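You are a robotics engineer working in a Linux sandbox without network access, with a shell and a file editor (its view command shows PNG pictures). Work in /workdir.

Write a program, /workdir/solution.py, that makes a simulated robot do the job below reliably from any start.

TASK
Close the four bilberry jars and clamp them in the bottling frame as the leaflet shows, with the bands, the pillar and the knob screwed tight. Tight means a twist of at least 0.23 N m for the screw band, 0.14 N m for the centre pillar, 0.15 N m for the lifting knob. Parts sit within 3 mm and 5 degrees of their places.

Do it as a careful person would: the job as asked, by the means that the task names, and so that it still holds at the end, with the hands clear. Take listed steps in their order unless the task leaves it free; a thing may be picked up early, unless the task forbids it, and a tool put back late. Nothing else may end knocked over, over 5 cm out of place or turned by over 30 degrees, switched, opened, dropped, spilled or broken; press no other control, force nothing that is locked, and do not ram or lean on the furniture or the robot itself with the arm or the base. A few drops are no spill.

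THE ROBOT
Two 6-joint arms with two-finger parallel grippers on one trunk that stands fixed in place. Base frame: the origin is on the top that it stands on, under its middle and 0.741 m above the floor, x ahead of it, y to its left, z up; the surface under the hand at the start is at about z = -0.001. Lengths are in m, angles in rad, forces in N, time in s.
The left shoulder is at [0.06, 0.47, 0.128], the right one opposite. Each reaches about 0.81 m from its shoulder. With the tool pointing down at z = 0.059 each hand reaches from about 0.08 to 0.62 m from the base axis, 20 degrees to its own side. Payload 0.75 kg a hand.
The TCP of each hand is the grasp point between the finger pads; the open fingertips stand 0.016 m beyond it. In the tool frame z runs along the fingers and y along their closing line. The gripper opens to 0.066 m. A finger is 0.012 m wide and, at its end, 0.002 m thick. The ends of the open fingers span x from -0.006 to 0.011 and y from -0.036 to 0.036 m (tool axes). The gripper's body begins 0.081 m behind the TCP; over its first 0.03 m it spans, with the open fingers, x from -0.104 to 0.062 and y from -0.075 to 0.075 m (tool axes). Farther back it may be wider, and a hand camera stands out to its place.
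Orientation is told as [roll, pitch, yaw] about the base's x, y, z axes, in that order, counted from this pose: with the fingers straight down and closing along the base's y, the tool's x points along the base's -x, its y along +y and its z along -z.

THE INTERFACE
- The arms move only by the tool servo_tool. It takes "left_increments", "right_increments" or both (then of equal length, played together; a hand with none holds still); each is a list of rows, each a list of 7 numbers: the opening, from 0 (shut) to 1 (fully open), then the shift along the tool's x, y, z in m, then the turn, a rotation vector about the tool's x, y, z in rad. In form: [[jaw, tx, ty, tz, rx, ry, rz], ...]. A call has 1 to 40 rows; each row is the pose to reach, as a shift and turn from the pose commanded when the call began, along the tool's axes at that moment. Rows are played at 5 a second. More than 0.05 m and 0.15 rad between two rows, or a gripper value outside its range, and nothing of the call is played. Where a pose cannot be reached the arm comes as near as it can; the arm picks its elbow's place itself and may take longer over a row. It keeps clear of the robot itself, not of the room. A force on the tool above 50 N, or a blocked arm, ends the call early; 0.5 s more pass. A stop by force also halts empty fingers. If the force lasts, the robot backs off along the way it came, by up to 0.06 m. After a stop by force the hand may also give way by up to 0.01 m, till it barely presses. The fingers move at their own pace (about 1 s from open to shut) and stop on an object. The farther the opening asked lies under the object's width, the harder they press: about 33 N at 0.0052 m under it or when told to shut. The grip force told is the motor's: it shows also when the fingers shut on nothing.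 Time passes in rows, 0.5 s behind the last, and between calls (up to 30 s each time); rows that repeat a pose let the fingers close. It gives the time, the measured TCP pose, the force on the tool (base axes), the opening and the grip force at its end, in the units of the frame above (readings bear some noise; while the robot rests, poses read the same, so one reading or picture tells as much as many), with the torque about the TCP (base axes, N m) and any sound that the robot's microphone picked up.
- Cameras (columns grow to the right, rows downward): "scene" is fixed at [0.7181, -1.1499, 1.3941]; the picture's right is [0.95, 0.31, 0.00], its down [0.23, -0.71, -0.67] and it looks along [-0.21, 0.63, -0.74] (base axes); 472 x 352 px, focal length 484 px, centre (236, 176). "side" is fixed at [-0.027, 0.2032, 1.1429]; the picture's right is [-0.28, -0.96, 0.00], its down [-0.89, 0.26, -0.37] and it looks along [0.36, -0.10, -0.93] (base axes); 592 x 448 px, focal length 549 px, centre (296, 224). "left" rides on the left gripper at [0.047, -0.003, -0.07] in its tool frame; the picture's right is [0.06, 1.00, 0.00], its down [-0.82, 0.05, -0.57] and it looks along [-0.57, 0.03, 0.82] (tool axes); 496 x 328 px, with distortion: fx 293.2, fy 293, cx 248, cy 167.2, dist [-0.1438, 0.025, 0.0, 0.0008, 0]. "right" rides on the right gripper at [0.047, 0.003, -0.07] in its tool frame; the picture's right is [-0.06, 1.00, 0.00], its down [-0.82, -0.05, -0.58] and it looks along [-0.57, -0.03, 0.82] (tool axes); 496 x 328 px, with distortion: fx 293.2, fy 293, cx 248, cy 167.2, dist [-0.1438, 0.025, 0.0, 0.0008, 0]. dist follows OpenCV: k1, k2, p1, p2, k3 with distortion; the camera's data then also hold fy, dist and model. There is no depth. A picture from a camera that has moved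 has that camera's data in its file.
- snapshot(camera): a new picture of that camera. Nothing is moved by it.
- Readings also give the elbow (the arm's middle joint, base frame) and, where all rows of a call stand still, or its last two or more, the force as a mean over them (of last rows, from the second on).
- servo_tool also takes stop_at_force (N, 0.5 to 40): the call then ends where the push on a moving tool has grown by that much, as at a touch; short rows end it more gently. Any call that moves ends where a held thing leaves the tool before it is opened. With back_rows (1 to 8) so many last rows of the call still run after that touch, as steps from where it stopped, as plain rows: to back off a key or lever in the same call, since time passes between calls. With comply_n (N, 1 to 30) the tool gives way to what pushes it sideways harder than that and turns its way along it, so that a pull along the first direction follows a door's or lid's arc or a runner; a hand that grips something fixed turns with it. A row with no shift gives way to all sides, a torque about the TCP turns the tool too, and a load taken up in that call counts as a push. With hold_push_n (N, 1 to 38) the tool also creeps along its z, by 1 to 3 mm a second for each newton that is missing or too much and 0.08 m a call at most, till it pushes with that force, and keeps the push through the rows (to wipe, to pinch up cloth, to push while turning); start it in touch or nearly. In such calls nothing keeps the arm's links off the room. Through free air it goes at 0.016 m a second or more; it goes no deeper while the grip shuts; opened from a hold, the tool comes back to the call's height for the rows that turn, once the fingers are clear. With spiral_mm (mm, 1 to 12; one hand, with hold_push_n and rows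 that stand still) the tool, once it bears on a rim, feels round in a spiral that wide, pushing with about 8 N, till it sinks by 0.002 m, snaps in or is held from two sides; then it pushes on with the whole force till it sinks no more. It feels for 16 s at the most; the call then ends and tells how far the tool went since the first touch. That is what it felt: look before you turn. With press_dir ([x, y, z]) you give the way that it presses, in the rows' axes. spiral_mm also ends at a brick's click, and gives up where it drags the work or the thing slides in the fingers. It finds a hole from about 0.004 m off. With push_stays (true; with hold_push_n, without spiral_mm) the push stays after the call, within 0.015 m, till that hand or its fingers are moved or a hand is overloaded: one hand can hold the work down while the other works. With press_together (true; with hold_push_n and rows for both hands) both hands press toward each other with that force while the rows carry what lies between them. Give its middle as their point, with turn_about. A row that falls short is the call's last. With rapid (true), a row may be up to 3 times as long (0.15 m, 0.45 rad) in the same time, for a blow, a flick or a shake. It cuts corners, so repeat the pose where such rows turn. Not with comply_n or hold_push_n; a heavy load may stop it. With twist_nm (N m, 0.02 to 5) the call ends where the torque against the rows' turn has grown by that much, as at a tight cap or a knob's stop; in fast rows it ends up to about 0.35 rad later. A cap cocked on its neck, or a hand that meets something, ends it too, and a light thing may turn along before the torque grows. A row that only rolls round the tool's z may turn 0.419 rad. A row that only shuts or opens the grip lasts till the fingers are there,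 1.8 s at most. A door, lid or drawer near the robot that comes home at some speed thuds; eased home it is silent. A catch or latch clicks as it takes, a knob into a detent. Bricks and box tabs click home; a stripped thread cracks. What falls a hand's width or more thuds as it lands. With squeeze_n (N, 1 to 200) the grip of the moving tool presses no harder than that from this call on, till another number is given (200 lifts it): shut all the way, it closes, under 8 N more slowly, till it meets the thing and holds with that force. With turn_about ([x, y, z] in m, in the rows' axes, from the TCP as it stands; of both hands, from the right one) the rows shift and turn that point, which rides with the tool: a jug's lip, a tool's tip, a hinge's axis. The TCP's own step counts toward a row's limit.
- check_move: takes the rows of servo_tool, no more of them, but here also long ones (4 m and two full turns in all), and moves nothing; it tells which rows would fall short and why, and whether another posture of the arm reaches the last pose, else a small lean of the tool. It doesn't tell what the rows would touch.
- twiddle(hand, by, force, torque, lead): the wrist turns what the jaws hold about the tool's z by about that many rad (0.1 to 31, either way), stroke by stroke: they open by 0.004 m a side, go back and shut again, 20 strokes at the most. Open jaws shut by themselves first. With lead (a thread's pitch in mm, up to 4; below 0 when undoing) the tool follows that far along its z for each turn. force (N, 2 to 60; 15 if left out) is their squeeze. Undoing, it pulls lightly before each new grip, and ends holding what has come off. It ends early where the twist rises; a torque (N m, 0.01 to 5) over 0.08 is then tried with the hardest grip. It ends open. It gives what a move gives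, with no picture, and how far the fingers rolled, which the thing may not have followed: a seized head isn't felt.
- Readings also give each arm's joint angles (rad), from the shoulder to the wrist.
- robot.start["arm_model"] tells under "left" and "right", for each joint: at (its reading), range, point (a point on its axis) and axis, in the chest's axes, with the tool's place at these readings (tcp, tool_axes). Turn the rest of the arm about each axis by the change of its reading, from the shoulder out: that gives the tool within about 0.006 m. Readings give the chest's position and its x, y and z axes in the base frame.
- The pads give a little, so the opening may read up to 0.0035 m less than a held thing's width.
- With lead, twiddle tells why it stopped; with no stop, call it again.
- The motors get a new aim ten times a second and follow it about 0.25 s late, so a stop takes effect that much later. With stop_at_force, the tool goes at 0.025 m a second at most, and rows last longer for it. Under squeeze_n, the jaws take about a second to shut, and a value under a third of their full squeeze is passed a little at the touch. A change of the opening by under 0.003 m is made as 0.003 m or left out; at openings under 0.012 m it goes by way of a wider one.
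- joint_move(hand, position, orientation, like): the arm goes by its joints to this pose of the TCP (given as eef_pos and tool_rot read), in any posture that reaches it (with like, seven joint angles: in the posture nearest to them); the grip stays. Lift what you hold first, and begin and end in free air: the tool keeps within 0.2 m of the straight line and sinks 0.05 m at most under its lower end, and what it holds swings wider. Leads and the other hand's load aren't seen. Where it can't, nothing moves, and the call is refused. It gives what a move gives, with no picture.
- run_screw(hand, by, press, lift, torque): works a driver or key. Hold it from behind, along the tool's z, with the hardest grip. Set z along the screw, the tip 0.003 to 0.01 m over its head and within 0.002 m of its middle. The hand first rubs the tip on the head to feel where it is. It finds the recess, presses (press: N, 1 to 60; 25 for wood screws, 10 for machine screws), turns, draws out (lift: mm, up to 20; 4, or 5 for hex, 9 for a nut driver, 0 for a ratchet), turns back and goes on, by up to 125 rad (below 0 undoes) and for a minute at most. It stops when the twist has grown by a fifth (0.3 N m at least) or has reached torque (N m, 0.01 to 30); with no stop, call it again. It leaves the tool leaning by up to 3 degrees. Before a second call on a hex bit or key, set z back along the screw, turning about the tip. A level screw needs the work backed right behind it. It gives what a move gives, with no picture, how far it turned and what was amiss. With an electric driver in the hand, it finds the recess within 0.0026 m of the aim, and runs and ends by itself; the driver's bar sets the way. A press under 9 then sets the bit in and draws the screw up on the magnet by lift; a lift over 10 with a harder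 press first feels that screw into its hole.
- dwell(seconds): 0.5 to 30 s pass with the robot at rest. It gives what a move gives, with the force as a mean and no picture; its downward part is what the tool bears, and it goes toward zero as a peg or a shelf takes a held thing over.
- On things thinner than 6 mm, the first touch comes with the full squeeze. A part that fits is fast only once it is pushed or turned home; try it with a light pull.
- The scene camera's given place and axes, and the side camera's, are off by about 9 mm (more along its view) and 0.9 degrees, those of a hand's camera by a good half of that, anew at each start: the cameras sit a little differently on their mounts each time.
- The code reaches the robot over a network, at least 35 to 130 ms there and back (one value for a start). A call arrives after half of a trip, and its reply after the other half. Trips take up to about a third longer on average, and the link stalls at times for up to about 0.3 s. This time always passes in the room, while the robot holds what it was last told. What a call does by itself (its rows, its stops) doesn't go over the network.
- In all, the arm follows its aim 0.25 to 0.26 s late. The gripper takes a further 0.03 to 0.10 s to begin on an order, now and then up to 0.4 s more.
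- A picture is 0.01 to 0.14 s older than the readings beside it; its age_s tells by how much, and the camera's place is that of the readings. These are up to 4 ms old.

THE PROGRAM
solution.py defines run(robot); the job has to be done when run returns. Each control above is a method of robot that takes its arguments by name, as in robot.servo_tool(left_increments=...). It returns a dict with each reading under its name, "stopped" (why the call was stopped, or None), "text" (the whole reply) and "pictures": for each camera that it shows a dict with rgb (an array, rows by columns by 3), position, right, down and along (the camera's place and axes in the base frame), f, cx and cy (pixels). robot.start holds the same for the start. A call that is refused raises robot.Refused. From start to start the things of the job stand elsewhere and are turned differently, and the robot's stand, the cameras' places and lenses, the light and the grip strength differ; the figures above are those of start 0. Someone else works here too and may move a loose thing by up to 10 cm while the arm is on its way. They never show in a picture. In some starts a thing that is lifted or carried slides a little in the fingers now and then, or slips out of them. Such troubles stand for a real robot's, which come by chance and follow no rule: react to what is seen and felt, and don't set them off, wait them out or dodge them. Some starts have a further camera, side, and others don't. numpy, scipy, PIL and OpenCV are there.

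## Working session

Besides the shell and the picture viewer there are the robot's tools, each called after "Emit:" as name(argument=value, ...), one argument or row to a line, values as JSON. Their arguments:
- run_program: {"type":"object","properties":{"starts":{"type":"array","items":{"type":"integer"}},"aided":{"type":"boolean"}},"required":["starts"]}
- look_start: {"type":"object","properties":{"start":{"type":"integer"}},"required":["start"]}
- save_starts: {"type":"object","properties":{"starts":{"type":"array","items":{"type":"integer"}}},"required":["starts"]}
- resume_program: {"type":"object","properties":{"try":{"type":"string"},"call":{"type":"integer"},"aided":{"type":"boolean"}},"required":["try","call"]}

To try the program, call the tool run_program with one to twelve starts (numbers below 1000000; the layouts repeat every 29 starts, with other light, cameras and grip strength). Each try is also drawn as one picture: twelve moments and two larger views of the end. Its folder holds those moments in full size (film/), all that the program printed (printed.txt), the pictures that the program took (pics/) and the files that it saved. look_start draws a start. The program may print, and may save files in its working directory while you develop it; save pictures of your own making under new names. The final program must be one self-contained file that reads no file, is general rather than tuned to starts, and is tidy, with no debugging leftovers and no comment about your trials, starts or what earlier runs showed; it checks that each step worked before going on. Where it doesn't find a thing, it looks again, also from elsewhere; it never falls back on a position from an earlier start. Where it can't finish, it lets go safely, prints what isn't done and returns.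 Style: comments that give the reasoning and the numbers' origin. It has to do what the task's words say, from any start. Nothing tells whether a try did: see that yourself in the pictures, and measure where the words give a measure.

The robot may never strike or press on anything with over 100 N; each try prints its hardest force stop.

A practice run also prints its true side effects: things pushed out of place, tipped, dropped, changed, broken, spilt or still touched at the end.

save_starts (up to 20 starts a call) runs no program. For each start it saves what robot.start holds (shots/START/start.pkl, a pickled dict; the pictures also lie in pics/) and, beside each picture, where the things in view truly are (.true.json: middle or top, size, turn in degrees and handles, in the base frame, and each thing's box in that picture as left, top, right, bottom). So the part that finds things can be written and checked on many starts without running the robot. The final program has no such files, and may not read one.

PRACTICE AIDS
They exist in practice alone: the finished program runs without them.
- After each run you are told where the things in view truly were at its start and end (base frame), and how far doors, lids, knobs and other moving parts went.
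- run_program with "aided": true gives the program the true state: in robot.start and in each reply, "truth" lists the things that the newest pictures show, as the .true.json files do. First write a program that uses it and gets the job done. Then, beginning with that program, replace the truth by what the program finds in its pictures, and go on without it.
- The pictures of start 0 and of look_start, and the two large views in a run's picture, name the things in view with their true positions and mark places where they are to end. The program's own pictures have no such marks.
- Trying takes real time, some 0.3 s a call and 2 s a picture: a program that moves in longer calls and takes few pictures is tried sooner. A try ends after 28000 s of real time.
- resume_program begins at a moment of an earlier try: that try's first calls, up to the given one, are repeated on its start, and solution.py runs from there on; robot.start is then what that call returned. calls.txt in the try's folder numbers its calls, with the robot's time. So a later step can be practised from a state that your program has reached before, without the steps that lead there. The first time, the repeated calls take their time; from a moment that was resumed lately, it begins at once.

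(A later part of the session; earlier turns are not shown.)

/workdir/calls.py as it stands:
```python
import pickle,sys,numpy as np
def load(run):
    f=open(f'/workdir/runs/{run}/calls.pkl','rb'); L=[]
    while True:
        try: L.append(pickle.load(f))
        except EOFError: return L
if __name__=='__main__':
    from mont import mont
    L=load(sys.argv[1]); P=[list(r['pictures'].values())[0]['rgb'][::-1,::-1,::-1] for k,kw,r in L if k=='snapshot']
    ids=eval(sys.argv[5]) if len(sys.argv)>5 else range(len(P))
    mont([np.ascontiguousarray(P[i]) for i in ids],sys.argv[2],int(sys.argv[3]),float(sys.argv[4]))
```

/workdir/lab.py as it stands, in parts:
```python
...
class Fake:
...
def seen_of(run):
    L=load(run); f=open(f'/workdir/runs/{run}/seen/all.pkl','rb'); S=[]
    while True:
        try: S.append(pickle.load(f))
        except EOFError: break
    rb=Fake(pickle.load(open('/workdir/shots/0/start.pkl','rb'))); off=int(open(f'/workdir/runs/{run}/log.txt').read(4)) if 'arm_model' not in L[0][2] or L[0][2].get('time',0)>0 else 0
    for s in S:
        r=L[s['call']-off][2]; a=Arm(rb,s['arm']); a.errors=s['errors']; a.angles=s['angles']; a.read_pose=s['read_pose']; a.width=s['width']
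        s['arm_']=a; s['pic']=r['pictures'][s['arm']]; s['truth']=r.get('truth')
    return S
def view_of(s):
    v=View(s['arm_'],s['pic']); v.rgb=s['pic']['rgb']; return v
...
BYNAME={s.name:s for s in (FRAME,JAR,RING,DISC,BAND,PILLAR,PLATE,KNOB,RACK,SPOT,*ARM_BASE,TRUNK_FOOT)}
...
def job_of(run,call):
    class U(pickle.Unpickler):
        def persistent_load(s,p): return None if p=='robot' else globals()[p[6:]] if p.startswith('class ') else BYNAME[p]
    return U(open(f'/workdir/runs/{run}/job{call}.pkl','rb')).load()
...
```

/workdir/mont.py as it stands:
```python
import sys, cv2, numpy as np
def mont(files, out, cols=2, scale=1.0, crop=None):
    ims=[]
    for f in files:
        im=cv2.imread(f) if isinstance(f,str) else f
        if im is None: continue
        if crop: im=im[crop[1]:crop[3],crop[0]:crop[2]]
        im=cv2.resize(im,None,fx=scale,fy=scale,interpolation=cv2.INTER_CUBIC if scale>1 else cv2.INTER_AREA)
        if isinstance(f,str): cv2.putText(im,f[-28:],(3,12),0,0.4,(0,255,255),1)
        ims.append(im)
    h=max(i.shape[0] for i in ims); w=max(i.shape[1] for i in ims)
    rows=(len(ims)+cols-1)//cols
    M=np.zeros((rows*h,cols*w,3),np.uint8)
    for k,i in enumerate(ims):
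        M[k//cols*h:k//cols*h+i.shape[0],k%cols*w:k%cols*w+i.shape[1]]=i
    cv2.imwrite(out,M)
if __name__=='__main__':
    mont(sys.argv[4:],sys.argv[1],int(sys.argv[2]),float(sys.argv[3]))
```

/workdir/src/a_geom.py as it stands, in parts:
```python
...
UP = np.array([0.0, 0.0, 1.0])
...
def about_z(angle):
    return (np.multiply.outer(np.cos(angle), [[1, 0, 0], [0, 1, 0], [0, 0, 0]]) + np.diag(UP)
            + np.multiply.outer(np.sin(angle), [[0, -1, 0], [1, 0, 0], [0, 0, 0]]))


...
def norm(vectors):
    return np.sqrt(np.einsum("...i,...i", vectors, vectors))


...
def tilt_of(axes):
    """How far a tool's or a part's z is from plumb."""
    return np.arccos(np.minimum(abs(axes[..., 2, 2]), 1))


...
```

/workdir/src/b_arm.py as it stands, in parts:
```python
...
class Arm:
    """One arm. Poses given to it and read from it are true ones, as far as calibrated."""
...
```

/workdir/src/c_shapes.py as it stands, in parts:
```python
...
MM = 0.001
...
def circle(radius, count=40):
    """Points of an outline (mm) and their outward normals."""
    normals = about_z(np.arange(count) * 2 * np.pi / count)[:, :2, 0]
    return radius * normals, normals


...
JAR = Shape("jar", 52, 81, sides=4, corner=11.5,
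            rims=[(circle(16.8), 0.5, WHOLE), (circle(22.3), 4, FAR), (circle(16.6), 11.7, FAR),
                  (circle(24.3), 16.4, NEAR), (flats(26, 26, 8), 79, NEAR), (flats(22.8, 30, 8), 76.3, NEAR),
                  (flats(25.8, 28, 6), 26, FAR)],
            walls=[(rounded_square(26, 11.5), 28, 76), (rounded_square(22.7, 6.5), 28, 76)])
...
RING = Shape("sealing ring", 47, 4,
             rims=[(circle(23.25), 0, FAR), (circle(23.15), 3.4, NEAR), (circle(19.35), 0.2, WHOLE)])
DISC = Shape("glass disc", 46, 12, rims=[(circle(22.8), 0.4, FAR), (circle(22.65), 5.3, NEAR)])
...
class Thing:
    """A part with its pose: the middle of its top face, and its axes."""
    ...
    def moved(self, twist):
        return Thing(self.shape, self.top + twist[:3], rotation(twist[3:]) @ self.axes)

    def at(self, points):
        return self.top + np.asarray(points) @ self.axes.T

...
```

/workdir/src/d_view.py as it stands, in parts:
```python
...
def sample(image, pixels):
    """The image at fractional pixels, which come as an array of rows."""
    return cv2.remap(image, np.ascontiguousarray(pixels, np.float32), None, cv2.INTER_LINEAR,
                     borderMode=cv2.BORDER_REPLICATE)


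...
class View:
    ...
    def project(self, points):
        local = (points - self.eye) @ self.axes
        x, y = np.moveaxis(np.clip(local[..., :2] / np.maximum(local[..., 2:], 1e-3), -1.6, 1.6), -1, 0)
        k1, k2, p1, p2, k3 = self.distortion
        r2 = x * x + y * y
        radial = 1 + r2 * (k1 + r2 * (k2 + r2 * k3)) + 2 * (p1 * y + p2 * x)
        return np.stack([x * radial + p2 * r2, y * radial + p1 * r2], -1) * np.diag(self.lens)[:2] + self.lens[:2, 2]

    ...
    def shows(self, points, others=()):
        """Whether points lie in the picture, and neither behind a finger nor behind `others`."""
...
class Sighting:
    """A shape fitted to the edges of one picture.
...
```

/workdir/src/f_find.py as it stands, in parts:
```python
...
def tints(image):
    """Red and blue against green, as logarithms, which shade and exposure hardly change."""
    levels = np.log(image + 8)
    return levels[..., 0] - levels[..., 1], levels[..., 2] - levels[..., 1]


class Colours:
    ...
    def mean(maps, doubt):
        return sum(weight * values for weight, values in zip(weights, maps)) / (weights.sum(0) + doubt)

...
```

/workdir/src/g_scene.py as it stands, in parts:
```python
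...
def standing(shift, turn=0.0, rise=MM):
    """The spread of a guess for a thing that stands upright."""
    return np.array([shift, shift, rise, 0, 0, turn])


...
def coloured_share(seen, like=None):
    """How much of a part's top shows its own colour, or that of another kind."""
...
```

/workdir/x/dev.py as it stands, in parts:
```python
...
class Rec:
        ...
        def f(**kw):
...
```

```bash
cd /workdir && sed -n '/^def candidates/,$p' src/f_find.py; grep -H "RESULT glass" runs/043*/log.txt runs/041*/log.txt | sed 's/runs\///; s/\/log.txt//; s/RESULT glass disc//; s/ fr .*//' | awk '{print}' | head -80
```

```text
def candidates(shape, height, views, count, where=True, by_table=True):
    """The places where, over all views, a part's colour shows on its face and not round it."""
    inner, outer, depth = np.array(FACES[shape]) * MM
    points = GRID + (height - depth) * UP
    weights = np.array([view.shows(points) / (1 + (norm(points - view.eye) / 0.5) ** 4) for view in views])

    def mean(maps, doubt):
        return sum(weight * values for weight, values in zip(weights, maps)) / (weights.sum(0) + doubt)

    colour = mean((sample(view.colours.like[shape], view.project(points)) for view in views), 0.05)
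    score = mean_within(colour, inner, outer)
    if shape is PILLAR:  # its flanks mirror the table and the leaflet may lie behind its top, so edges decide
        score = (score + 0.5) * mean((pillar_edges(view, points) for view in views), 0.3)
        score *= mean_within(bare_table(height - shape.height, views).astype(float), 0.015, 0.03) > 0.5
    else:
        score -= mean_within(colour, 1.2 * outer + 0.008, 1.5 * outer + 0.012)
    if by_table and shape is not PILLAR:
        table = mean((sample(view.colours.table, view.project(points)) for view in views), 0.05)
        score *= ramp(mean_within(table, outer, outer + 0.06), 0.03, 0.15)
    peaks = (score == ndimage.maximum_filter(score, int(2 * outer / CELL) + 1)) & (score > 0.08) & where
    order = np.argsort(-score[peaks])[:count]
    return [(Thing(shape, place + height * UP), value) for place, value in zip(GRID[peaks][order], score[peaks][order])]


043_start114:421    [ 0.02 -1.49 -2.19] tilt 0.6 sup 0.87 | TRUE off 0 top 6 tilt 0
043_start114:450    [ 0.23 -1.67 -3.74] tilt 1.9 sup 0.82 | TRUE off 0 top 6 tilt 0
043_start114:474    [ 0.55 -2.   -1.38] tilt 1.0 sup 0.79 | TRUE off 1 top 6 tilt 0
043_start114:519    [ 0.84  0.46 -3.77] tilt 1.5 sup 0.92 | TRUE off 0 top 6 tilt 0
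043_start61:429    [-1.29  1.47 -2.37] tilt 0.7 sup 0.95 | TRUE off 1 top 6 tilt 0
043_start61:454    [-0.06  0.73 -2.18] tilt 1.9 sup 0.92 | TRUE off 0 top 6 tilt 0
043_start61:482    [ 0.44  1.16 -1.94] tilt 0.6 sup 0.94 | TRUE off 1 top 6 tilt 0
043_start61:506    [ 0.39  0.73 -1.68] tilt 0.8 sup 1.00 | TRUE off 0 top 6 tilt 0
043_start66:456    [-0.06 -0.63 -2.73] tilt 2.9 sup 0.89 | TRUE off 1 top 5 tilt 0
043_start66:480    [-1.56 -0.29 -1.38] tilt 0.9 sup 0.95 | TRUE off 0 top 5 tilt 0
043_start66:526    [-0.49  2.51 -0.83] tilt 2.2 sup 0.87 | TRUE off 1 top 5 tilt 0
043_start66:554    [ 2.07 -0.35  0.58] tilt 4.5 sup 0.57 | TRUE off 2 top 16 tilt 15
043_start66:556    [ 0.2  -1.22  0.04] tilt 6.5 sup 0.50 | TRUE off 2 top 16 tilt 15
043_start66:602    [ 1.91  1.36 -1.5 ] tilt 0.3 sup 0.86 | TRUE off 1 top 5 tilt 0
043_start69:436    [-0.08 -0.46 -2.21] tilt 0.9 sup 1.00 | TRUE off 0 top 6 tilt 0
043_start69:461    [ 0.37  2.24 -3.92] tilt 1.7 sup 0.86 | TRUE off 0 top 6 tilt 0
043_start69:489    [-1.04  1.71 -1.6 ] tilt 0.3 sup 0.95 | TRUE off 1 top 6 tilt 0
043_start69:518    [ 0.81 -0.01 -2.01] tilt 0.5 sup 0.92 | TRUE off 1 top 6 tilt 0
043_start72:422    [-0.3  -1.41 -1.57] tilt 0.8 sup 0.97 | TRUE off 1 top 5 tilt 0
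043_start72:449    [-1.02 -0.06 -1.53] tilt 1.6 sup 0.92 | TRUE off 0 top 5 tilt 0
043_start72:478    [ 0.09  0.01 -1.6 ] tilt 0.3 sup 0.95 | TRUE off 0 top 5 tilt 0
043_start72:502    [-0.67  1.14 -1.65] tilt 0.4 sup 1.00 | TRUE off 1 top 5 tilt 0
043_start73:448    [ 0.85  1.43 -1.46] tilt 0.3 sup 0.97 | TRUE off 1 top 6 tilt 0
043_start73:473    [-2.04  1.36  0.34] tilt 2.3 sup 0.92 | TRUE off 0 top 6 tilt 0
043_start73:499    [ 0.4  -0.34 -2.54] tilt 3.2 sup 0.83 | TRUE off 0 top 6 tilt 0
043_start73:501    [-0.85 -1.71  0.45] tilt 3.0 sup 0.84 | TRUE off 0 top 6 tilt 0
043_start73:549    [ 0.71  1.68 -0.27] tilt 1.8 sup 0.84 | TRUE off 1 top 6 tilt 0
043_start73:576    [ 2.01 -1.66 -1.92] tilt 5.1 sup 0.87 | TRUE off 1 top 5 tilt 0
043_start73:578    [ 0.3   0.7  -1.44] tilt 1.1 sup 0.69 | TRUE off 1 top 5 tilt 0
043_start74:399    [-0.84  0.73 -2.82] tilt 2.7 sup 0.92 | TRUE off 0 top 6 tilt 0
043_start74:426    [ 0.52  0.1  -1.59] tilt 1.1 sup 0.86 | TRUE off 1 top 6 tilt 0
043_start74:451    [ 0.71  0.75 -1.36] tilt 0.5 sup 0.89 | TRUE off 1 top 6 tilt 0
043_start74:501    [ 0.6   2.09 -2.41] tilt 2.1 sup 0.78 | TRUE off 1 top 6 tilt 0
043_start81:434    [-0.4  -0.2  -1.86] tilt 1.0 sup 0.95 | TRUE off 1 top 6 tilt 0
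043_start81:462    [-0.72 -0.15 -1.24] tilt 0.8 sup 0.92 | TRUE off 0 top 6 tilt 0
043_start81:488    [-1.09  0.68 -3.48] tilt 3.0 sup 0.84 | TRUE off 1 top 6 tilt 0
043_start81:513    [-0.35  1.02 -0.13] tilt 5.6 sup 0.97 | TRUE off 1 top 11 tilt 6
043_start81:515    [ 0.07  0.49 -0.07] tilt 6.1 sup 0.89 | TRUE off 1 top 11 tilt 6
043_start81:560    [ 1.41  1.22 -3.27] tilt 2.8 sup 0.74 | TRUE off 1 top 11 tilt 6
043_start82:457    [-0.    0.55 -1.71] tilt 0.6 sup 0.95 | TRUE off 1 top 5 tilt 0
043_start82:485    [ 2.08  0.62 -2.05] tilt 1.5 sup 0.82 | TRUE off 1 top 5 tilt 0
043_start82:512    [-1.08  0.21 -1.22] tilt 0.5 sup 0.92 | TRUE off 0 top 5 tilt 0
043_start82:538    [-0.13 -0.1   0.11] tilt 3.3 sup 0.82 | TRUE off 1 top 9 tilt 4
043_start82:540    [ 0.28 -0.31  0.14] tilt 2.2 sup 0.81 | TRUE off 1 top 9 tilt 4
043_start83:429    [ 0.03 -0.89 -1.85] tilt 1.3 sup 0.89 | TRUE off 1 top 6 tilt 0
043_start83:457    [-0.49  2.38  0.86] tilt 2.7 sup 0.92 | TRUE off 1 top 6 tilt 0
043_start83:483    [ 0.41 -0.44 -1.31] tilt 0.8 sup 0.92 | TRUE off 1 top 6 tilt 0
043_start83:509    [ 0.08  0.2  -2.42] tilt 0.8 sup 0.95 | TRUE off 0 top 6 tilt 0
043_start84:416    [-0.68 -1.09 -1.71] tilt 0.8 sup 0.92 | TRUE off 1 top 6 tilt 0
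043_start84:443    [-0.1   0.63 -1.3 ] tilt 0.2 sup 0.92 | TRUE off 1 top 6 tilt 0
043_start84:471    [ 0.53  0.32 -0.54] tilt 3.0 sup 0.86 | TRUE off 1 top 10 tilt 4
043_start84:499    [-0.6  -0.45 -1.88] tilt 0.5 sup 0.92 | TRUE off 1 top 6 tilt 0
043_start86:441    [-0.6   0.25 -3.02] tilt 2.9 sup 0.92 | TRUE off 0 top 6 tilt 0
043_start86:473    [ 0.65 -1.92 -0.83] tilt 1.1 sup 0.95 | TRUE off 1 top 6 tilt 0
043_start86:497    [-0.51 -2.04 -1.21] tilt 0.2 sup 0.84 | TRUE off 0 top 6 tilt 0
043_start86:546    [-1.29  1.15 -3.74] tilt 2.0 sup 0.89 | TRUE off 1 top 6 tilt 0
041_start67:406    [-0.78 -1.02 -1.54] tilt 0.5 sup 0.87 | TRUE off 1 top 6 tilt 0
041_start67:431    [ 0.9  -0.05 -1.11] tilt 1.8 sup 0.95 | TRUE off 0 top 6 tilt 0
041_start67:458    [-0.08 -0.32 -1.2 ] tilt 0.7 sup 0.89 | TRUE off 1 top 6 tilt 0
041_start67:488    [ 1.05  0.78 -2.03] tilt 0.9 sup 0.97 | TRUE off 1 top 6 tilt 0
041_start85:464    [ 1.26 -1.82 -0.46] tilt 0.8 sup 0.84 | TRUE off 2 top 15 tilt 11
041_start85:553    [ 0.79  0.73 -1.27] tilt 0.6 sup 0.78 | TRUE off 0 top 6 tilt 0
041_start85:581    [ 0.41  2.53 -4.12] tilt 2.5 sup 0.82 | TRUE off 1 top 6 tilt 0
```

```bash
cd /workdir && ls runs/043_start81 | head -30; ls runs/043_start81/film | head -30; cat > /tmp/a.py <<'E'
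from lab import *
for run in ['043_start81','043_start82','043_start84','041_start85','043_start66']:
    L=load(run); print(run,len(L))
    last={}
    for i,(k,kw,r) in enumerate(L):
        if i<380 or not r.get('truth'): continue
        T=r['truth']
        fr=[t for t in T if t['name']=='bottling frame']
        for j in [t for t in T if t['name']=='bilberry jar']:
            key=(round(j['centre'][0]/.05),round(j['centre'][1]/.05))
            if fr: key=tuple(np.sign((np.array(j['centre'])-fr[0]['centre'])@about_z(np.radians(fr[0]['yaw'])))[:2].astype(int))
            else: continue
            s=[]
            for n in ('sealing ring','glass disc','screw band'):
                for t in T:
                    if t['name']==n and norm((np.array(t['centre'])-j['centre'])[:2])<.01 and t['centre'][2]<j['foot_top_z'][1]+.015:
                        v=(round(norm((np.array(t['centre'])-j['centre'])[:2])*1e3),round((t['foot_top_z'][1]-j['foot_top_z'][1])*1e3),t['tilt'])
                        o=last.get((key,n))
                        if (o is None and v[2]>1) or (o is not None and abs(o[2]-v[2])>1): print('  ',i,tuple(map(int,key)),n,v)
                        last[(key,n)]=v
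    print('  end',[(k[1][:3],v) for k,v in sorted(last.items())])
E
python3 - < /tmp/a.py
```

```text
calls.pkl
calls.txt
film
film.png
job1188.pkl
job131.pkl
job159.pkl
job186.pkl
job239.pkl
job293.pkl
job353.pkl
job409.pkl
job434.pkl
job462.pkl
job48.pkl
job488.pkl
job515.pkl
job560.pkl
job608.pkl
job657.pkl
job737.pkl
job814.pkl
job895.pkl
job923.pkl
job99.pkl
log.txt
pics
printed.txt
seen
solution.py
00_0s.png
01_51s.png
02_137s.png
03_222s.png
04_357s.png
05_555s.png
06_841s.png
07_1039s.png
08_1279s.png
09_1572s.png
10_1944s.png
11_2376s.png
043_start81 1191
   380 (-1, -1) sealing ring (6, 7, 11)
   394 (-1, 1) sealing ring (2, 17, 3)
   406 (-1, 1) sealing ring (1, 1, 0)
   426 (1, -1) glass disc (1, 16, 2)
   431 (1, -1) glass disc (1, 6, 0)
   507 (-1, -1) sealing ring (5, 4, 0)
   509 (-1, -1) sealing ring (6, 5, 2)
   510 (-1, -1) sealing ring (4, 5, 6)
   510 (-1, -1) glass disc (1, 11, 6)
   553 (-1, -1) glass disc (2, 19, 4)
   554 (-1, -1) sealing ring (4, 5, 3)
   557 (-1, -1) sealing ring (3, 6, 6)
   557 (-1, -1) glass disc (1, 11, 6)
   591 (1, -1) sealing ring (1, 1, 2)
   591 (1, -1) glass disc (1, 6, 2)
   629 (1, 1) sealing ring (2, 1, 2)
   629 (1, 1) glass disc (2, 6, 2)
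   629 (1, 1) screw band (1, 14, 2)
   702 (-1, -1) sealing ring (4, 7, 10)
   702 (-1, -1) glass disc (1, 13, 10)
   705 (-1, -1) sealing ring (0, 1, 0)
   705 (-1, -1) glass disc (1, 6, 0)
   705 (-1, -1) screw band (1, 18, 3)
   707 (-1, -1) screw band (0, 14, 0)
   791 (-1, 1) sealing ring (2, 1, 3)
   791 (-1, 1) glass disc (3, 6, 3)
   792 (-1, 1) sealing ring (0, 0, 1)
   792 (-1, 1) glass disc (0, 5, 1)
  end [('gla', (1, 6, 0)), ('scr', (0, 8, 0)), ('sea', (0, 1, 0)), ('gla', (0, 6, 0)), ('sea', (0, 1, 0)), ('gla', (1, 6, 0)), ('sea', (0, 1, 0)), ('gla', (1, 6, 0)), ('scr', (0, 8, 0)), ('sea', (0, 1, 0))]
043_start82 984
   420 (-1, 1) sealing ring (3, 14, 3)
   427 (-1, 1) sealing ring (1, 0, 0)
   505 (-1, 1) sealing ring (1, 5, 5)
   509 (-1, 1) sealing ring (3, 1, 3)
   510 (-1, 1) sealing ring (1, 0, 0)
   510 (-1, 1) glass disc (0, 5, 0)
   532 (-1, -1) sealing ring (1, 3, 3)
   533 (-1, -1) sealing ring (1, 7, 8)
   535 (-1, -1) sealing ring (2, 8, 11)
   535 (-1, -1) glass disc (0, 13, 8)
   536 (-1, -1) sealing ring (1, 4, 4)
   536 (-1, -1) glass disc (1, 9, 4)
   646 (-1, -1) sealing ring (1, 0, 0)
   646 (-1, -1) glass disc (1, 5, 0)
   719 (1, -1) sealing ring (3, 1, 3)
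   719 (1, -1) glass disc (3, 5, 3)
   719 (1, -1) screw band (2, 11, 3)
   722 (1, -1) sealing ring (0, 0, 0)
   722 (1, -1) glass disc (0, 5, 0)
   722 (1, -1) screw band (0, 10, 0)
   792 (-1, -1) sealing ring (2, 0, 3)
   792 (-1, -1) glass disc (3, 6, 3)
   795 (-1, -1) sealing ring (1, 0, 0)
   795 (-1, -1) glass disc (1, 5, 0)
  end [('gla', (1, 5, 0)), ('sea', (0, 0, 0)), ('gla', (0, 5, 0)), ('sea', (1, 0, 0)), ('gla', (0, 5, 0)), ('scr', (0, 7, 0)), ('sea', (0, 0, 0)), ('gla', (0, 5, 0)), ('scr', (0, 7, 0)), ('sea', (0, 0, 0))]
043_start84 1047
   380 (-1, 1) sealing ring (2, 5, 3)
   385 (-1, 1) sealing ring (0, 1, 0)
   409 (1, -1) glass disc (1, 7, 2)
   413 (1, -1) glass disc (1, 6, 0)
   465 (-1, 1) sealing ring (0, 3, 3)
   466 (-1, 1) sealing ring (0, 7, 7)
   468 (-1, 1) sealing ring (1, 4, 4)
   468 (-1, 1) glass disc (1, 10, 4)
   496 (-1, -1) sealing ring (1, 3, 3)
   497 (-1, -1) sealing ring (0, 1, 0)
   497 (-1, -1) glass disc (1, 6, 0)
   580 (1, 1) sealing ring (2, 1, 2)
   580 (1, 1) glass disc (2, 6, 2)
   582 (1, 1) sealing ring (1, 1, 0)
   582 (1, 1) glass disc (1, 6, 0)
   586 (1, 1) sealing ring (4, 0, 4)
   586 (1, 1) glass disc (4, 6, 4)
   588 (1, 1) sealing ring (1, 1, 0)
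   588 (1, 1) glass disc (1, 6, 0)
   592 (1, 1) sealing ring (4, 1, 4)
   592 (1, 1) glass disc (4, 6, 4)
   594 (1, 1) sealing ring (1, 1, 0)
   594 (1, 1) glass disc (1, 6, 0)
   598 (1, 1) sealing ring (3, 1, 5)
   598 (1, 1) glass disc (4, 6, 5)
   600 (1, 1) sealing ring (1, 1, 0)
   600 (1, 1) glass disc (1, 6, 0)
   604 (1, 1) sealing ring (4, 0, 6)
   604 (1, 1) glass disc (4, 5, 6)
   606 (1, 1) sealing ring (0, 1, 0)
   606 (1, 1) glass disc (1, 6, 0)
   610 (1, 1) sealing ring (4, 0, 4)
   610 (1, 1) glass disc (4, 5, 4)
   612 (1, 1) sealing ring (0, 1, 0)
   612 (1, 1) glass disc (1, 6, 0)
   616 (1, 1) sealing ring (4, 1, 4)
   616 (1, 1) glass disc (4, 6, 4)
   618 (1, 1) sealing ring (1, 1, 0)
   618 (1, 1) glass disc (1, 6, 0)
   624 (1, 1) sealing ring (4, 0, 4)
   624 (1, 1) glass disc (4, 5, 4)
   626 (1, 1) sealing ring (1, 1, 0)
   626 (1, 1) glass disc (1, 6, 0)
   630 (1, 1) sealing ring (3, 0, 5)
   630 (1, 1) glass disc (4, 5, 5)
   632 (1, 1) sealing ring (0, 1, 0)
   632 (1, 1) glass disc (1, 6, 0)
   639 (1, 1) sealing ring (4, 0, 5)
   639 (1, 1) glass disc (4, 5, 5)
   639 (-1, 1) sealing ring (0, 1, 0)
   639 (-1, 1) glass disc (1, 6, 0)
   641 (1, 1) sealing ring (1, 1, 0)
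   641 (1, 1) glass disc (1, 6, 0)
   645 (1, 1) sealing ring (3, 0, 4)
   645 (1, 1) glass disc (4, 5, 4)
   647 (1, 1) sealing ring (1, 1, 0)
   647 (1, 1) glass disc (1, 6, 0)
   652 (1, 1) sealing ring (3, 0, 4)
   652 (1, 1) glass disc (3, 5, 4)
   654 (1, 1) sealing ring (0, 1, 0)
   654 (1, 1) glass disc (0, 6, 0)
   663 (1, 1) sealing ring (3, 0, 3)
   663 (1, 1) glass disc (3, 6, 3)
   672 (1, 1) sealing ring (0, 1, 0)
   672 (1, 1) glass disc (1, 6, 0)
   790 (-1, 1) sealing ring (0, 3, 2)
   790 (-1, 1) glass disc (1, 7, 2)
   795 (-1, 1) sealing ring (0, 1, 0)
   795 (-1, 1) glass disc (1, 6, 0)
   830 (-1, 1) screw band (1, 23, 10)
   832 (-1, 1) sealing ring (1, 1, 2)
   832 (-1, 1) glass disc (1, 6, 2)
   832 (-1, 1) screw band (1, 16, 2)
   834 (-1, 1) sealing ring (1, 1, 0)
   834 (-1, 1) glass disc (1, 6, 0)
   834 (-1, 1) screw band (0, 14, 0)
   838 (-1, 1) sealing ring (1, 1, 2)
   838 (-1, 1) glass disc (2, 6, 2)
   838 (-1, 1) screw band (1, 12, 2)
  end [('gla', (0, 6, 0)), ('sea', (0, 1, 0)), ('gla', (1, 6, 0)), ('scr', (0, 8, 0)), ('sea', (1, 1, 0)), ('gla', (1, 6, 0)), ('scr', (0, 8, 0)), ('sea', (0, 1, 0)), ('gla', (0, 6, 0)), ('sea', (0, 1, 0))]
041_start85 618
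   422 (1, 1) sealing ring (1, 15, 5)
   432 (1, 1) sealing ring (0, 1, 0)
   457 (1, -1) glass disc (3, 17, 3)
   461 (1, -1) glass disc (2, 15, 11)
   544 (1, 1) glass disc (1, 15, 2)
   548 (1, -1) glass disc (1, 6, 0)
   551 (1, 1) sealing ring (1, 1, 0)
   551 (1, 1) glass disc (0, 6, 0)
   570 (-1, -1) glass disc (4, 22, 11)
   572 (-1, -1) sealing ring (1, 1, 2)
   578 (-1, -1) glass disc (1, 6, 0)
  end [('gla', (1, 6, 0)), ('sea', (1, 1, 0)), ('sea', (1, 1, 0)), ('gla', (1, 6, 0)), ('sea', (1, 1, 0)), ('gla', (0, 6, 0)), ('sea', (1, 1, 0))]
043_start66 1122
   416 (-1, 1) sealing ring (2, 16, 3)
   423 (-1, 1) sealing ring (1, 0, 0)
   448 (1, -1) glass disc (0, 18, 2)
   453 (1, -1) sealing ring (1, 1, 2)
   454 (1, -1) sealing ring (1, 0, 0)
   454 (1, -1) glass disc (1, 5, 0)
   518 (-1, -1) glass disc (1, 16, 6)
   520 (-1, -1) glass disc (1, 8, 3)
   523 (-1, -1) glass disc (1, 5, 0)
   551 (-1, 1) glass disc (2, 16, 15)
   594 (-1, 1) glass disc (1, 13, 1)
   599 (-1, 1) sealing ring (3, 1, 3)
   600 (-1, 1) sealing ring (1, 0, 0)
   600 (-1, 1) glass disc (1, 5, 0)
   694 (-1, -1) screw band (1, 21, 3)
   697 (-1, -1) screw band (0, 14, 1)
   776 (1, 1) sealing ring (1, 1, 3)
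   776 (1, 1) glass disc (2, 6, 3)
   777 (1, 1) sealing ring (1, 1, 0)
   777 (1, 1) glass disc (0, 6, 0)
   783 (1, 1) sealing ring (3, 1, 5)
   783 (1, 1) glass disc (4, 5, 5)
   784 (1, 1) sealing ring (1, 1, 0)
   784 (1, 1) glass disc (1, 6, 0)
   866 (-1, 1) sealing ring (4, 1, 4)
   866 (-1, 1) glass disc (4, 6, 4)
   867 (-1, 1) sealing ring (1, 1, 1)
   867 (-1, 1) glass disc (1, 6, 1)
  end [('gla', (1, 5, 0)), ('scr', (0, 7, 0)), ('sea', (1, 0, 0)), ('gla', (0, 5, 0)), ('sea', (0, 0, 0)), ('gla', (1, 5, 0)), ('scr', (0, 7, 0)), ('sea', (1, 0, 0)), ('gla', (1, 5, 0)), ('sea', (0, 0, 0))]
```

```bash
cd /workdir && grep -H "RESULT sealing" runs/043*/log.txt runs/041*/log.txt | sed 's/runs\///; s/\/log.txt//; s/RESULT sealing ring//; s/ fr .*//; s/_start/ /' ; awk '$1>=370 && $1<=385' runs/043_start81/log.txt | cut -c1-170
```

```text
043 114:223    [ 0.35 -0.03 -2.06] tilt 0.4 sup 0.94 | TRUE off 1 top 1 tilt 0
043 114:276    [-0.24 -0.75 -0.74] tilt 0.5 sup 0.96 | TRUE off 1 top 1 tilt 0
043 114:334    [-0.5   0.07 -1.29] tilt 0.6 sup 0.97 | TRUE off 1 top 1 tilt 0
043 114:391    [-1.16  0.11 -0.75] tilt 0.1 sup 1.00 | TRUE off 0 top 1 tilt 0
043 61:239    [ 0.25  0.8  -0.98] tilt 1.2 sup 0.95 | TRUE off 0 top 1 tilt 0
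043 61:293    [ 1.1  -0.82 -0.98] tilt 0.8 sup 0.94 | TRUE off 0 top 1 tilt 0
043 61:349    [-0.62 -0.18 -0.88] tilt 0.8 sup 0.96 | TRUE off 0 top 1 tilt 0
043 61:404    [ 0.42  0.38 -0.96] tilt 0.6 sup 0.86 | TRUE off 0 top 1 tilt 0
043 66:213    [ 0.15 -0.52 -0.85] tilt 1.2 sup 0.88 | TRUE off 0 top 0 tilt 0
043 66:267    [-1.15 -2.6   0.8 ] tilt 5.0 sup 0.91 | TRUE off 2 top 5 tilt 5
043 66:269    [-1.3  -2.51  0.92] tilt 5.2 sup 0.92 | TRUE off 2 top 5 tilt 5
043 66:318    [ 0.22 -1.09 -1.42] tilt 0.8 sup 0.91 | TRUE off 1 top 0 tilt 0
043 66:371    [ 0.89 -0.78 -1.02] tilt 0.7 sup 0.94 | TRUE off 0 top 0 tilt 0
043 66:426    [-1.33 -1.04 -0.96] tilt 0.3 sup 0.88 | TRUE off 0 top 0 tilt 0
043 69:224    [ 0.25  0.01 -1.47] tilt 0.9 sup 0.83 | TRUE off 0 top 1 tilt 0
043 69:281    [ 0.48 -0.56 -1.36] tilt 0.6 sup 0.87 | TRUE off 1 top 1 tilt 0
043 69:334    [ 0.44  0.32 -1.05] tilt 0.8 sup 0.96 | TRUE off 0 top 1 tilt 0
043 69:410    [-0.66 -0.73 -0.95] tilt 0.6 sup 0.99 | TRUE off 0 top 1 tilt 0
043 72:222    [ 0.25  0.88 -0.65] tilt 0.6 sup 0.95 | TRUE off 0 top 0 tilt 0
043 72:277    [ 0.98 -0.87 -1.59] tilt 0.3 sup 0.91 | TRUE off 1 top 0 tilt 0
043 72:334    [ 0.1  -1.71 -1.5 ] tilt 0.3 sup 0.94 | TRUE off 1 top 0 tilt 0
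043 72:394    [-2.2  -0.56 -1.41] tilt 0.4 sup 0.94 | TRUE off 1 top 0 tilt 0
043 73:243    [-1.53 -0.11 -0.89] tilt 1.1 sup 0.87 | TRUE off 1 top 1 tilt 0
043 73:297    [ 0.94 -0.73 -1.43] tilt 1.7 sup 0.86 | TRUE off 0 top 1 tilt 0
043 73:354    [-0.34 -1.32 -1.1 ] tilt 0.7 sup 0.91 | TRUE off 0 top 1 tilt 0
043 73:422    [ 0.27 -0.18 -1.11] tilt 0.7 sup 0.92 | TRUE off 1 top 1 tilt 0
043 74:213    [-1.12 -0.77 -0.93] tilt 0.5 sup 0.96 | TRUE off 1 top 1 tilt 0
043 74:267    [-1.85  0.02 -0.64] tilt 0.5 sup 0.99 | TRUE off 0 top 1 tilt 0
043 74:321    [-0.22 -0.27 -0.6 ] tilt 0.6 sup 0.94 | TRUE off 1 top 1 tilt 0
043 74:376    [-1.47 -0.58 -0.77] tilt 0.6 sup 0.94 | TRUE off 1 top 1 tilt 0
043 81:239    [ 1.13 -0.55 -1.48] tilt 0.6 sup 0.92 | TRUE off 0 top 1 tilt 0
043 81:293    [ 1.   -0.3  -1.84] tilt 0.1 sup 0.90 | TRUE off 1 top 1 tilt 0
043 81:351    [ 3.67  3.3  -0.33] tilt 10.5 sup 0.97 | TRUE off 6 top 7 tilt 11
043 81:353    [-0.05  2.39  0.67] tilt 1.3 sup 0.59 | TRUE off 6 top 7 tilt 11
043 81:409    [ 1.01  0.36 -1.25] tilt 0.7 sup 0.95 | TRUE off 1 top 1 tilt 0
043 82:261    [-0.69 -0.43 -0.98] tilt 1.0 sup 0.92 | TRUE off 1 top 0 tilt 0
043 82:317    [-0.65 -0.57 -0.68] tilt 0.7 sup 0.94 | TRUE off 0 top 0 tilt 0
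043 82:372    [-1.47 -0.11 -1.77] tilt 0.6 sup 0.96 | TRUE off 1 top 0 tilt 0
043 82:430    [ 0.51 -0.31 -1.38] tilt 0.8 sup 0.95 | TRUE off 1 top 0 tilt 0
043 83:237    [ 1.4   0.24 -1.61] tilt 0.3 sup 0.85 | TRUE off 0 top 1 tilt 0
043 83:291    [-0.18 -0.06 -1.25] tilt 0.8 sup 0.95 | TRUE off 0 top 1 tilt 0
043 83:344    [-0.4  -0.33 -1.18] tilt 0.8 sup 0.94 | TRUE off 1 top 1 tilt 0
043 83:402    [-1.13 -1.04 -1.01] tilt 0.4 sup 0.96 | TRUE off 0 top 1 tilt 0
043 84:228    [ 1.29 -0.68 -1.05] tilt 0.8 sup 0.91 | TRUE off 0 top 1 tilt 0
043 84:279    [ 0.96 -0.07 -1.39] tilt 0.5 sup 0.95 | TRUE off 0 top 1 tilt 0
043 84:335    [-1.64 -0.99 -1.28] tilt 0.8 sup 0.85 | TRUE off 1 top 1 tilt 0
043 84:388    [-0.11 -1.08 -1.14] tilt 0.7 sup 0.91 | TRUE off 0 top 1 tilt 0
043 86:221    [-1.88 -0.56 -1.03] tilt 0.7 sup 0.96 | TRUE off 1 top 1 tilt 0
043 86:278    [-0.93 -1.17 -1.44] tilt 0.3 sup 0.91 | TRUE off 0 top 1 tilt 0
043 86:353    [-1.21 -0.05 -0.43] tilt 1.0 sup 0.91 | TRUE off 1 top 1 tilt 0
043 86:411    [-0.48 -0.71 -0.55] tilt 0.8 sup 0.96 | TRUE off 1 top 1 tilt 0
041 67:220    [ 0.29 -0.03 -0.6 ] tilt 0.7 sup 0.96 | TRUE off 0 top 1 tilt 0
041 67:271    [-0.66 -0.44 -0.96] tilt 0.8 sup 0.97 | TRUE off 0 top 1 tilt 0
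041 67:326    [-0.05 -0.51 -1.53] tilt 0.8 sup 0.97 | TRUE off 0 top 1 tilt 0
041 67:380    [ 0.32 -0.14 -1.05] tilt 0.5 sup 0.90 | TRUE off 0 top 1 tilt 0
041 85:265    [-0.66 -0.52 -0.97] tilt 0.3 sup 0.90 | TRUE off 1 top 1 tilt 0
041 85:320    [ 0.6  -0.37 -2.55] tilt 0.8 sup 0.87 | TRUE off 1 top 1 tilt 0
041 85:376    [-0.93 -0.25 -0.95] tilt 0.6 sup 0.94 | TRUE off 0 top 1 tilt 0
041 85:435    [-0.93 -0.35 -0.71] tilt 0.5 sup 0.94 | TRUE off 0 top 1 tilt 0
370     centre [-0.25 -1.82]
371     lower 9 -1.036 0
372     lower 2.5 -1.233 1.378
373     lower 2.5 -1.303 6.049
373   pose [-1.9  -0.24 13.32] tilt [-6. 13.] F [ -2. -12.   6.] w 0.0448
373   pose [-1.9  -0.24 13.32] tilt [-6. 13.] F [ -2. -12.   6.] w 0.0448
376 SEE 63 shed sealing ring sup 0.96 seen 1.00 d [2.08 1.58 0.76] [ 3.1  -3.94  0.  ]
380 ===== sealing ring left lean 0.1 cost 0.9556 [155.92 -11.58   2.96] [432.73  56.86  88.18]
383 SEE 64 take sealing ring sup 0.94 seen 1.00 d [1.27 1.05 1.32] [0. 0. 0.]
385 SEE 65 take sealing ring sup 0.95 seen 0.78 d [ 0.2   0.34 -0.04] [0. 0. 0.]
```

```bash
cd /workdir && cat > /tmp/a.py <<'E'
from lab import *
import glob,sys
out=[]
for d in sorted(glob.glob('runs/043_*'))+sorted(glob.glob('runs/041_*')):
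    run=d.split('/')[1]; S=seen_of(run); j=job_of(run,min(int(f.split('job')[-1][:-4]) for f in glob.glob(d+'/job*.pkl')))
    for s in S:
        if s['txt'] in('set','target') and s['shape'] in('sealing ring','glass disc') or (s['txt']=='target' and s['shape']=='jar'):
            s['arm_'].table_tint=j.arms[s['arm']=='right'].table_tint; s['arm_'].robot=None; s['run']=run
            T=[t for t in s['truth'] or [] if t['name']==s['shape']]; t=min(T,key=lambda t:norm(np.array(t['centre'])-s['top'])) if T else None
            s['true_tilt']=t['tilt'] if t else -1; s['truth']=None; out.append(s)
pickle.dump([{k:(v if k!='arm_' else v.table_tint) for k,v in s.items()} for s in out],open('/tmp/sets.pkl','wb')); print(len(out))
E
time python3 - < /tmp/a.py
cat >> lab.py <<'E'
def sets():
    S=pickle.load(open('/tmp/sets.pkl','rb')); rb=Fake(pickle.load(open('/workdir/shots/0/start.pkl','rb')))
    for s in S:
        a=Arm(rb,s['arm']); a.errors=s['errors']; a.angles=s['angles']; a.read_pose=s['read_pose']; a.width=s['width']; a.table_tint=s['arm_']; s['arm_']=a
        s['oth']=[Thing(BYNAME[n],t,x) for n,t,x in s['others']]; s['guess']=Thing(BYNAME[s['shape']],s['gtop'],s['gaxes'])
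    return S
E
cat > /tmp/a.py <<'E'
from lab import *
np.set_printoptions(precision=2,suppress=True,linewidth=200)
S=sets(); R={}
for s in S:
    v=view_of(s); g=s['guess']
    if s['txt']=='target':
        if g.shape is JAR: g=Thing(RING,g.top+MM*UP,g.axes)
        x=Sighting(v,g,standing(MM),s['oth'])
        R.setdefault(s['shape'],[]).append((x.support,x.seen,coloured_share(x),coloured_share(x,JAR)+coloured_share(x,RING)))
        if s['shape']=='sealing ring':
            x=Sighting(v,Thing(DISC,g.top+5*MM*UP),standing(MM),s['oth']); R.setdefault('ring as disc',[]).append((x.support,x.seen,coloured_share(x),coloured_share(x,JAR)+coloured_share(x,RING)))
for k,r in R.items(): print(k,len(r)); print(np.percentile(r,[0,5,25,50,75,95,100],axis=0).T)
E
time python3 - < /tmp/a.py
```

```text
288
jar 57
[[0.31 0.36 0.41 0.47 0.51 0.59 0.62]
 [0.58 0.6  0.64 0.67 0.72 0.76 0.78]
 [0.   0.07 0.11 0.12 0.13 0.16 0.17]
 [0.   0.07 0.11 0.12 0.14 0.16 0.23]]
sealing ring 58
[[0.   0.34 0.8  0.89 0.94 0.98 1.  ]
 [0.   0.16 0.55 0.59 0.65 0.71 0.74]
 [0.   0.01 0.9  1.   1.   1.   1.  ]
 [0.   0.01 0.9  1.   1.   1.   1.  ]]
ring as disc 58
[[0.   0.19 0.96 1.   1.   1.   1.  ]
 [0.   0.34 0.55 0.57 0.62 0.66 0.68]
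 [0.   0.   0.   0.06 0.5  0.9  0.92]
 [0.   0.   0.   0.12 0.29 0.9  0.98]]
glass disc 51
[[0.63 0.68 0.76 0.89 0.94 0.99 1.  ]
 [0.5  0.63 0.72 0.82 0.91 1.   1.  ]
 [0.   0.03 0.61 0.95 1.   1.   1.  ]
 [0.   0.   0.   0.   0.   0.   0.  ]]
real	0m3.614s
user	0m3.102s
sys	0m0.529s

real	0m10.409s
user	0m10.288s
sys	0m0.239s
```

```bash
cd /workdir && cat > /tmp/a.py <<'E'
from lab import *
np.set_printoptions(precision=2,suppress=True,linewidth=200)
S=sets(); R={}
class X: pass
for s in S:
    v=view_of(s); g=s['guess']; x=X(); x.view=v; x.others=s['oth']
    x.thing=Thing(RING,s['top']+{'jar':1,'sealing ring':0,'glass disc':-4}[s['shape']]*MM*UP)
    c=coloured_share(x)
    R.setdefault((s['txt'],s['shape']),[]).append(c)
    if s['shape']=='sealing ring' and (c<.6 or s['support']<.6): print(s['run'],s['i'],s['call'],s['txt'],'%.2f %.2f %.2f'%(s['support'],s['seen'],c))
for k,r in R.items(): print(k,len(r),np.percentile(r,[0,5,25,50,75,95,100],axis=0).T)
print()
for s in S:
    if s['txt']!='set': continue
    v=view_of(s); g=s['guess']
    a=Sighting(v,g,[0.0015,0.0015,0.002,0.04,0.04,0],s['oth']); f=Sighting(v,g,[0.0015,0.0015,0.002,0.0,0.0,0],s['oth']); b=Sighting(v,g.moved(np.r_[0,0,.002,0,0,0]),[0.002,0.002,0.002,0.15,0.15,0],s['oth'])
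    if s['true_tilt']>1 or f.support<.75 or b.support>f.support+.08: print(s['run'][9:],s['call'],s['shape'][:5],'true',s['true_tilt'],'flat %.2f | %.2f %.1f | wide %.2f %.1f'%(f.support,a.support,np.degrees(tilt_of(a.thing.axes)),b.support,np.degrees(tilt_of(b.thing.axes))),(b.thing.top-g.top)*1e3)
E
time python3 - < /tmp/a.py
```

```text
043_start66 103 539 target 0.00 0.00 0.00
043_start73 87 488 target 0.59 0.56 1.00
043_start73 105 562 target 0.33 0.56 0.01
043_start81 36 239 set 0.92 1.00 0.21
043_start81 47 293 set 0.90 1.00 0.10
043_start81 58 351 set 0.97 1.00 0.18
043_start81 60 353 set 0.59 1.00 0.46
043_start81 70 409 set 0.95 1.00 0.14
043_start81 75 422 target 0.76 0.58 0.40
043_start81 82 447 target 0.89 0.56 0.45
043_start81 96 503 target 0.50 0.44 0.24
043_start82 95 525 target 0.00 0.00 0.00
043_start84 36 228 set 0.91 1.00 0.44
043_start84 46 279 set 0.95 1.00 0.17
043_start84 56 335 set 0.85 1.00 0.16
043_start84 66 388 set 0.91 1.00 0.04
043_start86 34 221 set 0.96 1.00 0.01
043_start86 44 278 set 0.91 1.00 0.00
043_start86 56 353 set 0.91 1.00 0.01
043_start86 66 411 set 0.96 1.00 0.00
043_start86 71 426 target 0.91 0.61 0.04
043_start86 85 487 target 0.00 0.09 0.74
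043_start86 94 533 target 0.94 0.69 0.11
041_start85 34 265 set 0.90 1.00 0.35
041_start85 44 320 set 0.87 1.00 0.35
041_start85 64 435 set 0.94 1.00 0.48
041_start85 69 448 target 0.93 0.54 0.19
041_start85 76 539 target 0.96 0.58 0.19
('target', 'jar') 57 [0.04 0.06 0.1  0.12 0.14 0.16 0.17]
('set', 'sealing ring') 59 [0.   0.01 0.47 1.   1.   1.   1.  ]
('target', 'sealing ring') 58 [0.   0.04 0.84 1.   1.   1.   1.  ]
('set', 'glass disc') 63 [0.   0.   0.   0.01 0.16 0.36 0.45]
('target', 'glass disc') 51 [0.   0.   0.   0.03 0.07 0.17 0.21]

61 454 glass true 0 flat 0.84 | 0.95 1.7 | wide 0.95 2.2 [ 0.04  1.24 -2.32]
66 267 seali true 5 flat 0.64 | 0.91 4.9 | wide 0.92 5.3 [-1.11 -2.89  1.07]
66 269 seali true 5 flat 0.45 | 0.92 5.2 | wide 0.92 5.6 [-1.39 -2.72  1.43]
66 554 glass true 15 flat 0.49 | 0.57 4.5 | wide 0.76 14.3 [ 0.66 -0.69  1.34]
66 556 glass true 15 flat 0.41 | 0.50 6.4 | wide 0.76 13.7 [ 0.87 -0.21  1.38]
73 578 glass true 0 flat 0.64 | 0.69 1.2 | wide 0.78 7.0 [ 0.94  0.04 -0.28]
74 399 glass true 0 flat 0.76 | 0.92 2.7 | wide 0.86 4.1 [-1.12  1.11 -1.41]
81 351 seali true 11 flat 0.49 | 0.96 10.5 | wide 0.96 11.1 [ 3.55  3.6  -0.14]
81 353 seali true 11 flat 0.59 | 0.55 1.3 | wide 0.90 10.9 [ 3.85  3.9  -0.05]
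81 513 glass true 6 flat 0.66 | 0.97 5.7 | wide 0.97 6.2 [-0.55  1.09  0.25]
81 515 glass true 6 flat 0.70 | 0.92 6.2 | wide 0.92 6.8 [-0.43  0.37  0.53]
81 560 glass true 6 flat 0.66 | 0.73 3.5 | wide 0.74 6.0 [-0.45  0.87  0.2 ]
82 538 glass true 4 flat 0.68 | 0.79 3.3 | wide 0.92 8.0 [ 0.85 -2.1   0.11]
82 540 glass true 4 flat 0.68 | 0.81 2.4 | wide 0.83 3.2 [0.11 0.39 0.48]
83 457 glass true 0 flat 0.76 | 0.92 2.7 | wide 0.92 4.0 [-0.3   2.34  0.72]
84 471 glass true 4 flat 0.74 | 0.84 2.8 | wide 0.82 6.0 [ 1.04 -1.55  0.48]
86 497 glass true 0 flat 0.84 | 0.86 0.2 | wide 0.92 0.6 [-0.99 -1.72 -1.09]
85 464 glass true 11 flat 0.82 | 0.84 0.8 | wide 0.95 10.6 [0.22 0.68 2.12]
real	0m18.699s
user	0m18.339s
sys	0m0.444s
```

```bash
cd /workdir && cat > /tmp/a.py <<'E'
from lab import *
np.set_printoptions(precision=2,suppress=True,linewidth=200)
S=sets(); R={}
for s in S:
    if s['shape']!='sealing ring' or s['support']<.8: continue
    v=view_of(s); t=Thing(RING,s['top'],s['axes']); o=circle(21.5)[0]; P=t.at(np.c_[o,np.zeros(len(o))]*MM); ok=v.shows(P,s['oth'])
    c=sample(v.image,v.project(P)[None])[0][ok]; r,b=tints(c)
    R.setdefault((s['run'],s['arm'],s['txt']),[]).append([np.median(r),np.median(b),*np.median(c,0),*s['arm_'].table_tint])
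for k,r in R.items(): print(k,np.mean(r,0))
E
python3 - < /tmp/a.py; python3 mont.py /tmp/m.png 3 0.5 runs/043_start86/seen/{029,030,034,071}.jpg runs/043_start84/seen/066.jpg runs/043_start114/seen/044.jpg
```

```text
('043_start114', 'left', 'set') [  0.83  -0.52 231.87  99.83  58.41  -0.63   0.  ]
('043_start114', 'left', 'target') [  0.67  -0.38 243.06 123.29  84.29  -0.63   0.  ]
('043_start114', 'right', 'target') [  0.79  -0.15 184.79  87.37  71.4   -0.55  -0.  ]
('043_start61', 'right', 'set') [  0.83  -0.28 237.99  99.68  72.49  -0.61  -0.18]
('043_start61', 'left', 'set') [  0.85  -0.23 233.47  96.77  75.99  -0.55  -0.11]
('043_start61', 'right', 'target') [  0.81  -0.29 228.82  98.8   72.79  -0.61  -0.18]
('043_start66', 'left', 'set') [  0.7   -0.28 244.71 119.55  89.39  -0.42   0.14]
('043_start66', 'right', 'target') [  0.97  -0.35 235.56  81.5   55.4   -0.34   0.12]
('043_start66', 'left', 'target') [  0.62  -0.23 244.13 127.79 100.75  -0.42   0.14]
('043_start69', 'right', 'set') [  0.83  -0.45 234.55  98.7   59.91  -0.36   0.04]
('043_start69', 'left', 'set') [  0.75  -0.53 247.39 112.76  64.23  -0.41   0.11]
('043_start69', 'right', 'target') [  0.79  -0.38 211.12  92.05  60.33  -0.36   0.04]
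('043_start69', 'left', 'target') [  0.62  -0.42 247.79 128.    82.47  -0.41   0.11]
('043_start72', 'left', 'set') [  0.78  -0.62 221.81  98.21  50.01  -0.3    0.07]
('043_start72', 'right', 'set') [  0.64  -0.52 253.37 130.31  73.14  -0.25   0.09]
('043_start72', 'right', 'target') [  0.61  -0.43 228.23 120.7   76.59  -0.25   0.09]
('043_start72', 'left', 'target') [  0.65  -0.42 193.    97.18  63.71  -0.3    0.07]
('043_start73', 'left', 'set') [  0.8   -0.18 239.51 106.01  87.11  -0.33  -0.06]
('043_start73', 'left', 'target') [  0.67  -0.18 235.05 118.08  97.58  -0.33  -0.06]
('043_start74', 'left', 'set') [  0.82  -0.24 226.64  95.39  72.98  -0.48   0.15]
('043_start74', 'left', 'target') [  0.69  -0.2  238.57 114.47  92.85  -0.48   0.15]
('043_start74', 'right', 'target') [  0.63  -0.35 245.14 126.89  86.77  -0.5    0.06]
('043_start81', 'right', 'set') [  0.76  -1.01 213.45  95.58  30.15  -0.56  -0.02]
('043_start81', 'left', 'set') [  0.96  -1.31 210.99  77.01  15.19  -0.58  -0.08]
('043_start81', 'right', 'target') [  0.69  -0.79 172.84  81.15  33.55  -0.56  -0.02]
('043_start81', 'left', 'target') [  0.71  -0.67 214.35 100.94  47.71  -0.58  -0.08]
('043_start82', 'left', 'set') [  0.64  -0.3  195.73 100.79  72.49  -0.4   -0.08]
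('043_start82', 'right', 'target') [  0.53  -0.16 230.48 131.22 110.71  -0.36  -0.05]
('043_start82', 'left', 'target') [  0.46  -0.23 195.06 119.87  90.04  -0.4   -0.08]
('043_start83', 'right', 'set') [  0.8   -0.38 187.44  79.37  51.49  -0.31   0.14]
('043_start83', 'left', 'set') [  0.82  -0.34 200.2   84.71  58.13  -0.31   0.07]
('043_start83', 'right', 'target') [  0.74  -0.3  179.42  81.58  58.11  -0.31   0.14]
('043_start83', 'left', 'target') [  0.74  -0.32 200.36  89.96  63.97  -0.31   0.07]
('043_start84', 'right', 'set') [  0.82  -0.98 198.95  82.93  26.81  -0.54  -0.07]
('043_start84', 'left', 'set') [  0.79  -1.02 205.4   88.72  27.05  -0.57  -0.08]
('043_start84', 'right', 'target') [  0.73  -0.74 188.21  86.69  35.55  -0.54  -0.07]
('043_start84', 'left', 'target') [  0.53  -0.51 174.12  96.6   55.71  -0.57  -0.08]
('043_start86', 'left', 'set') [  0.8   -1.23 217.92  96.08  23.01  -0.47  -0.09]
('043_start86', 'left', 'target') [  0.53  -0.76 224.93 127.56  56.39  -0.47  -0.09]
('043_start86', 'right', 'target') [  0.44  -0.4  225.9  139.79  90.94  -0.4   -0.09]
('041_start67', 'right', 'set') [  0.81  -0.23 226.84  98.9   77.08  -0.39   0.14]
('041_start67', 'left', 'set') [  0.76  -0.08 197.49  90.49  83.12  -0.6    0.05]
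('041_start67', 'right', 'target') [  0.72  -0.19 229.13 109.    88.96  -0.39   0.14]
('041_start67', 'left', 'target') [  0.64  -0.09 184.57  95.04  87.93  -0.6    0.05]
('041_start85', 'left', 'set') [  0.69  -0.79 239.99 117.6   50.31  -0.52  -0.13]
('041_start85', 'right', 'target') [  0.75  -0.99 237.28 108.29  34.92  -0.51  -0.07]
('041_start85', 'left', 'target') [  0.52  -0.47 244.25 139.32  83.75  -0.52  -0.13]
```

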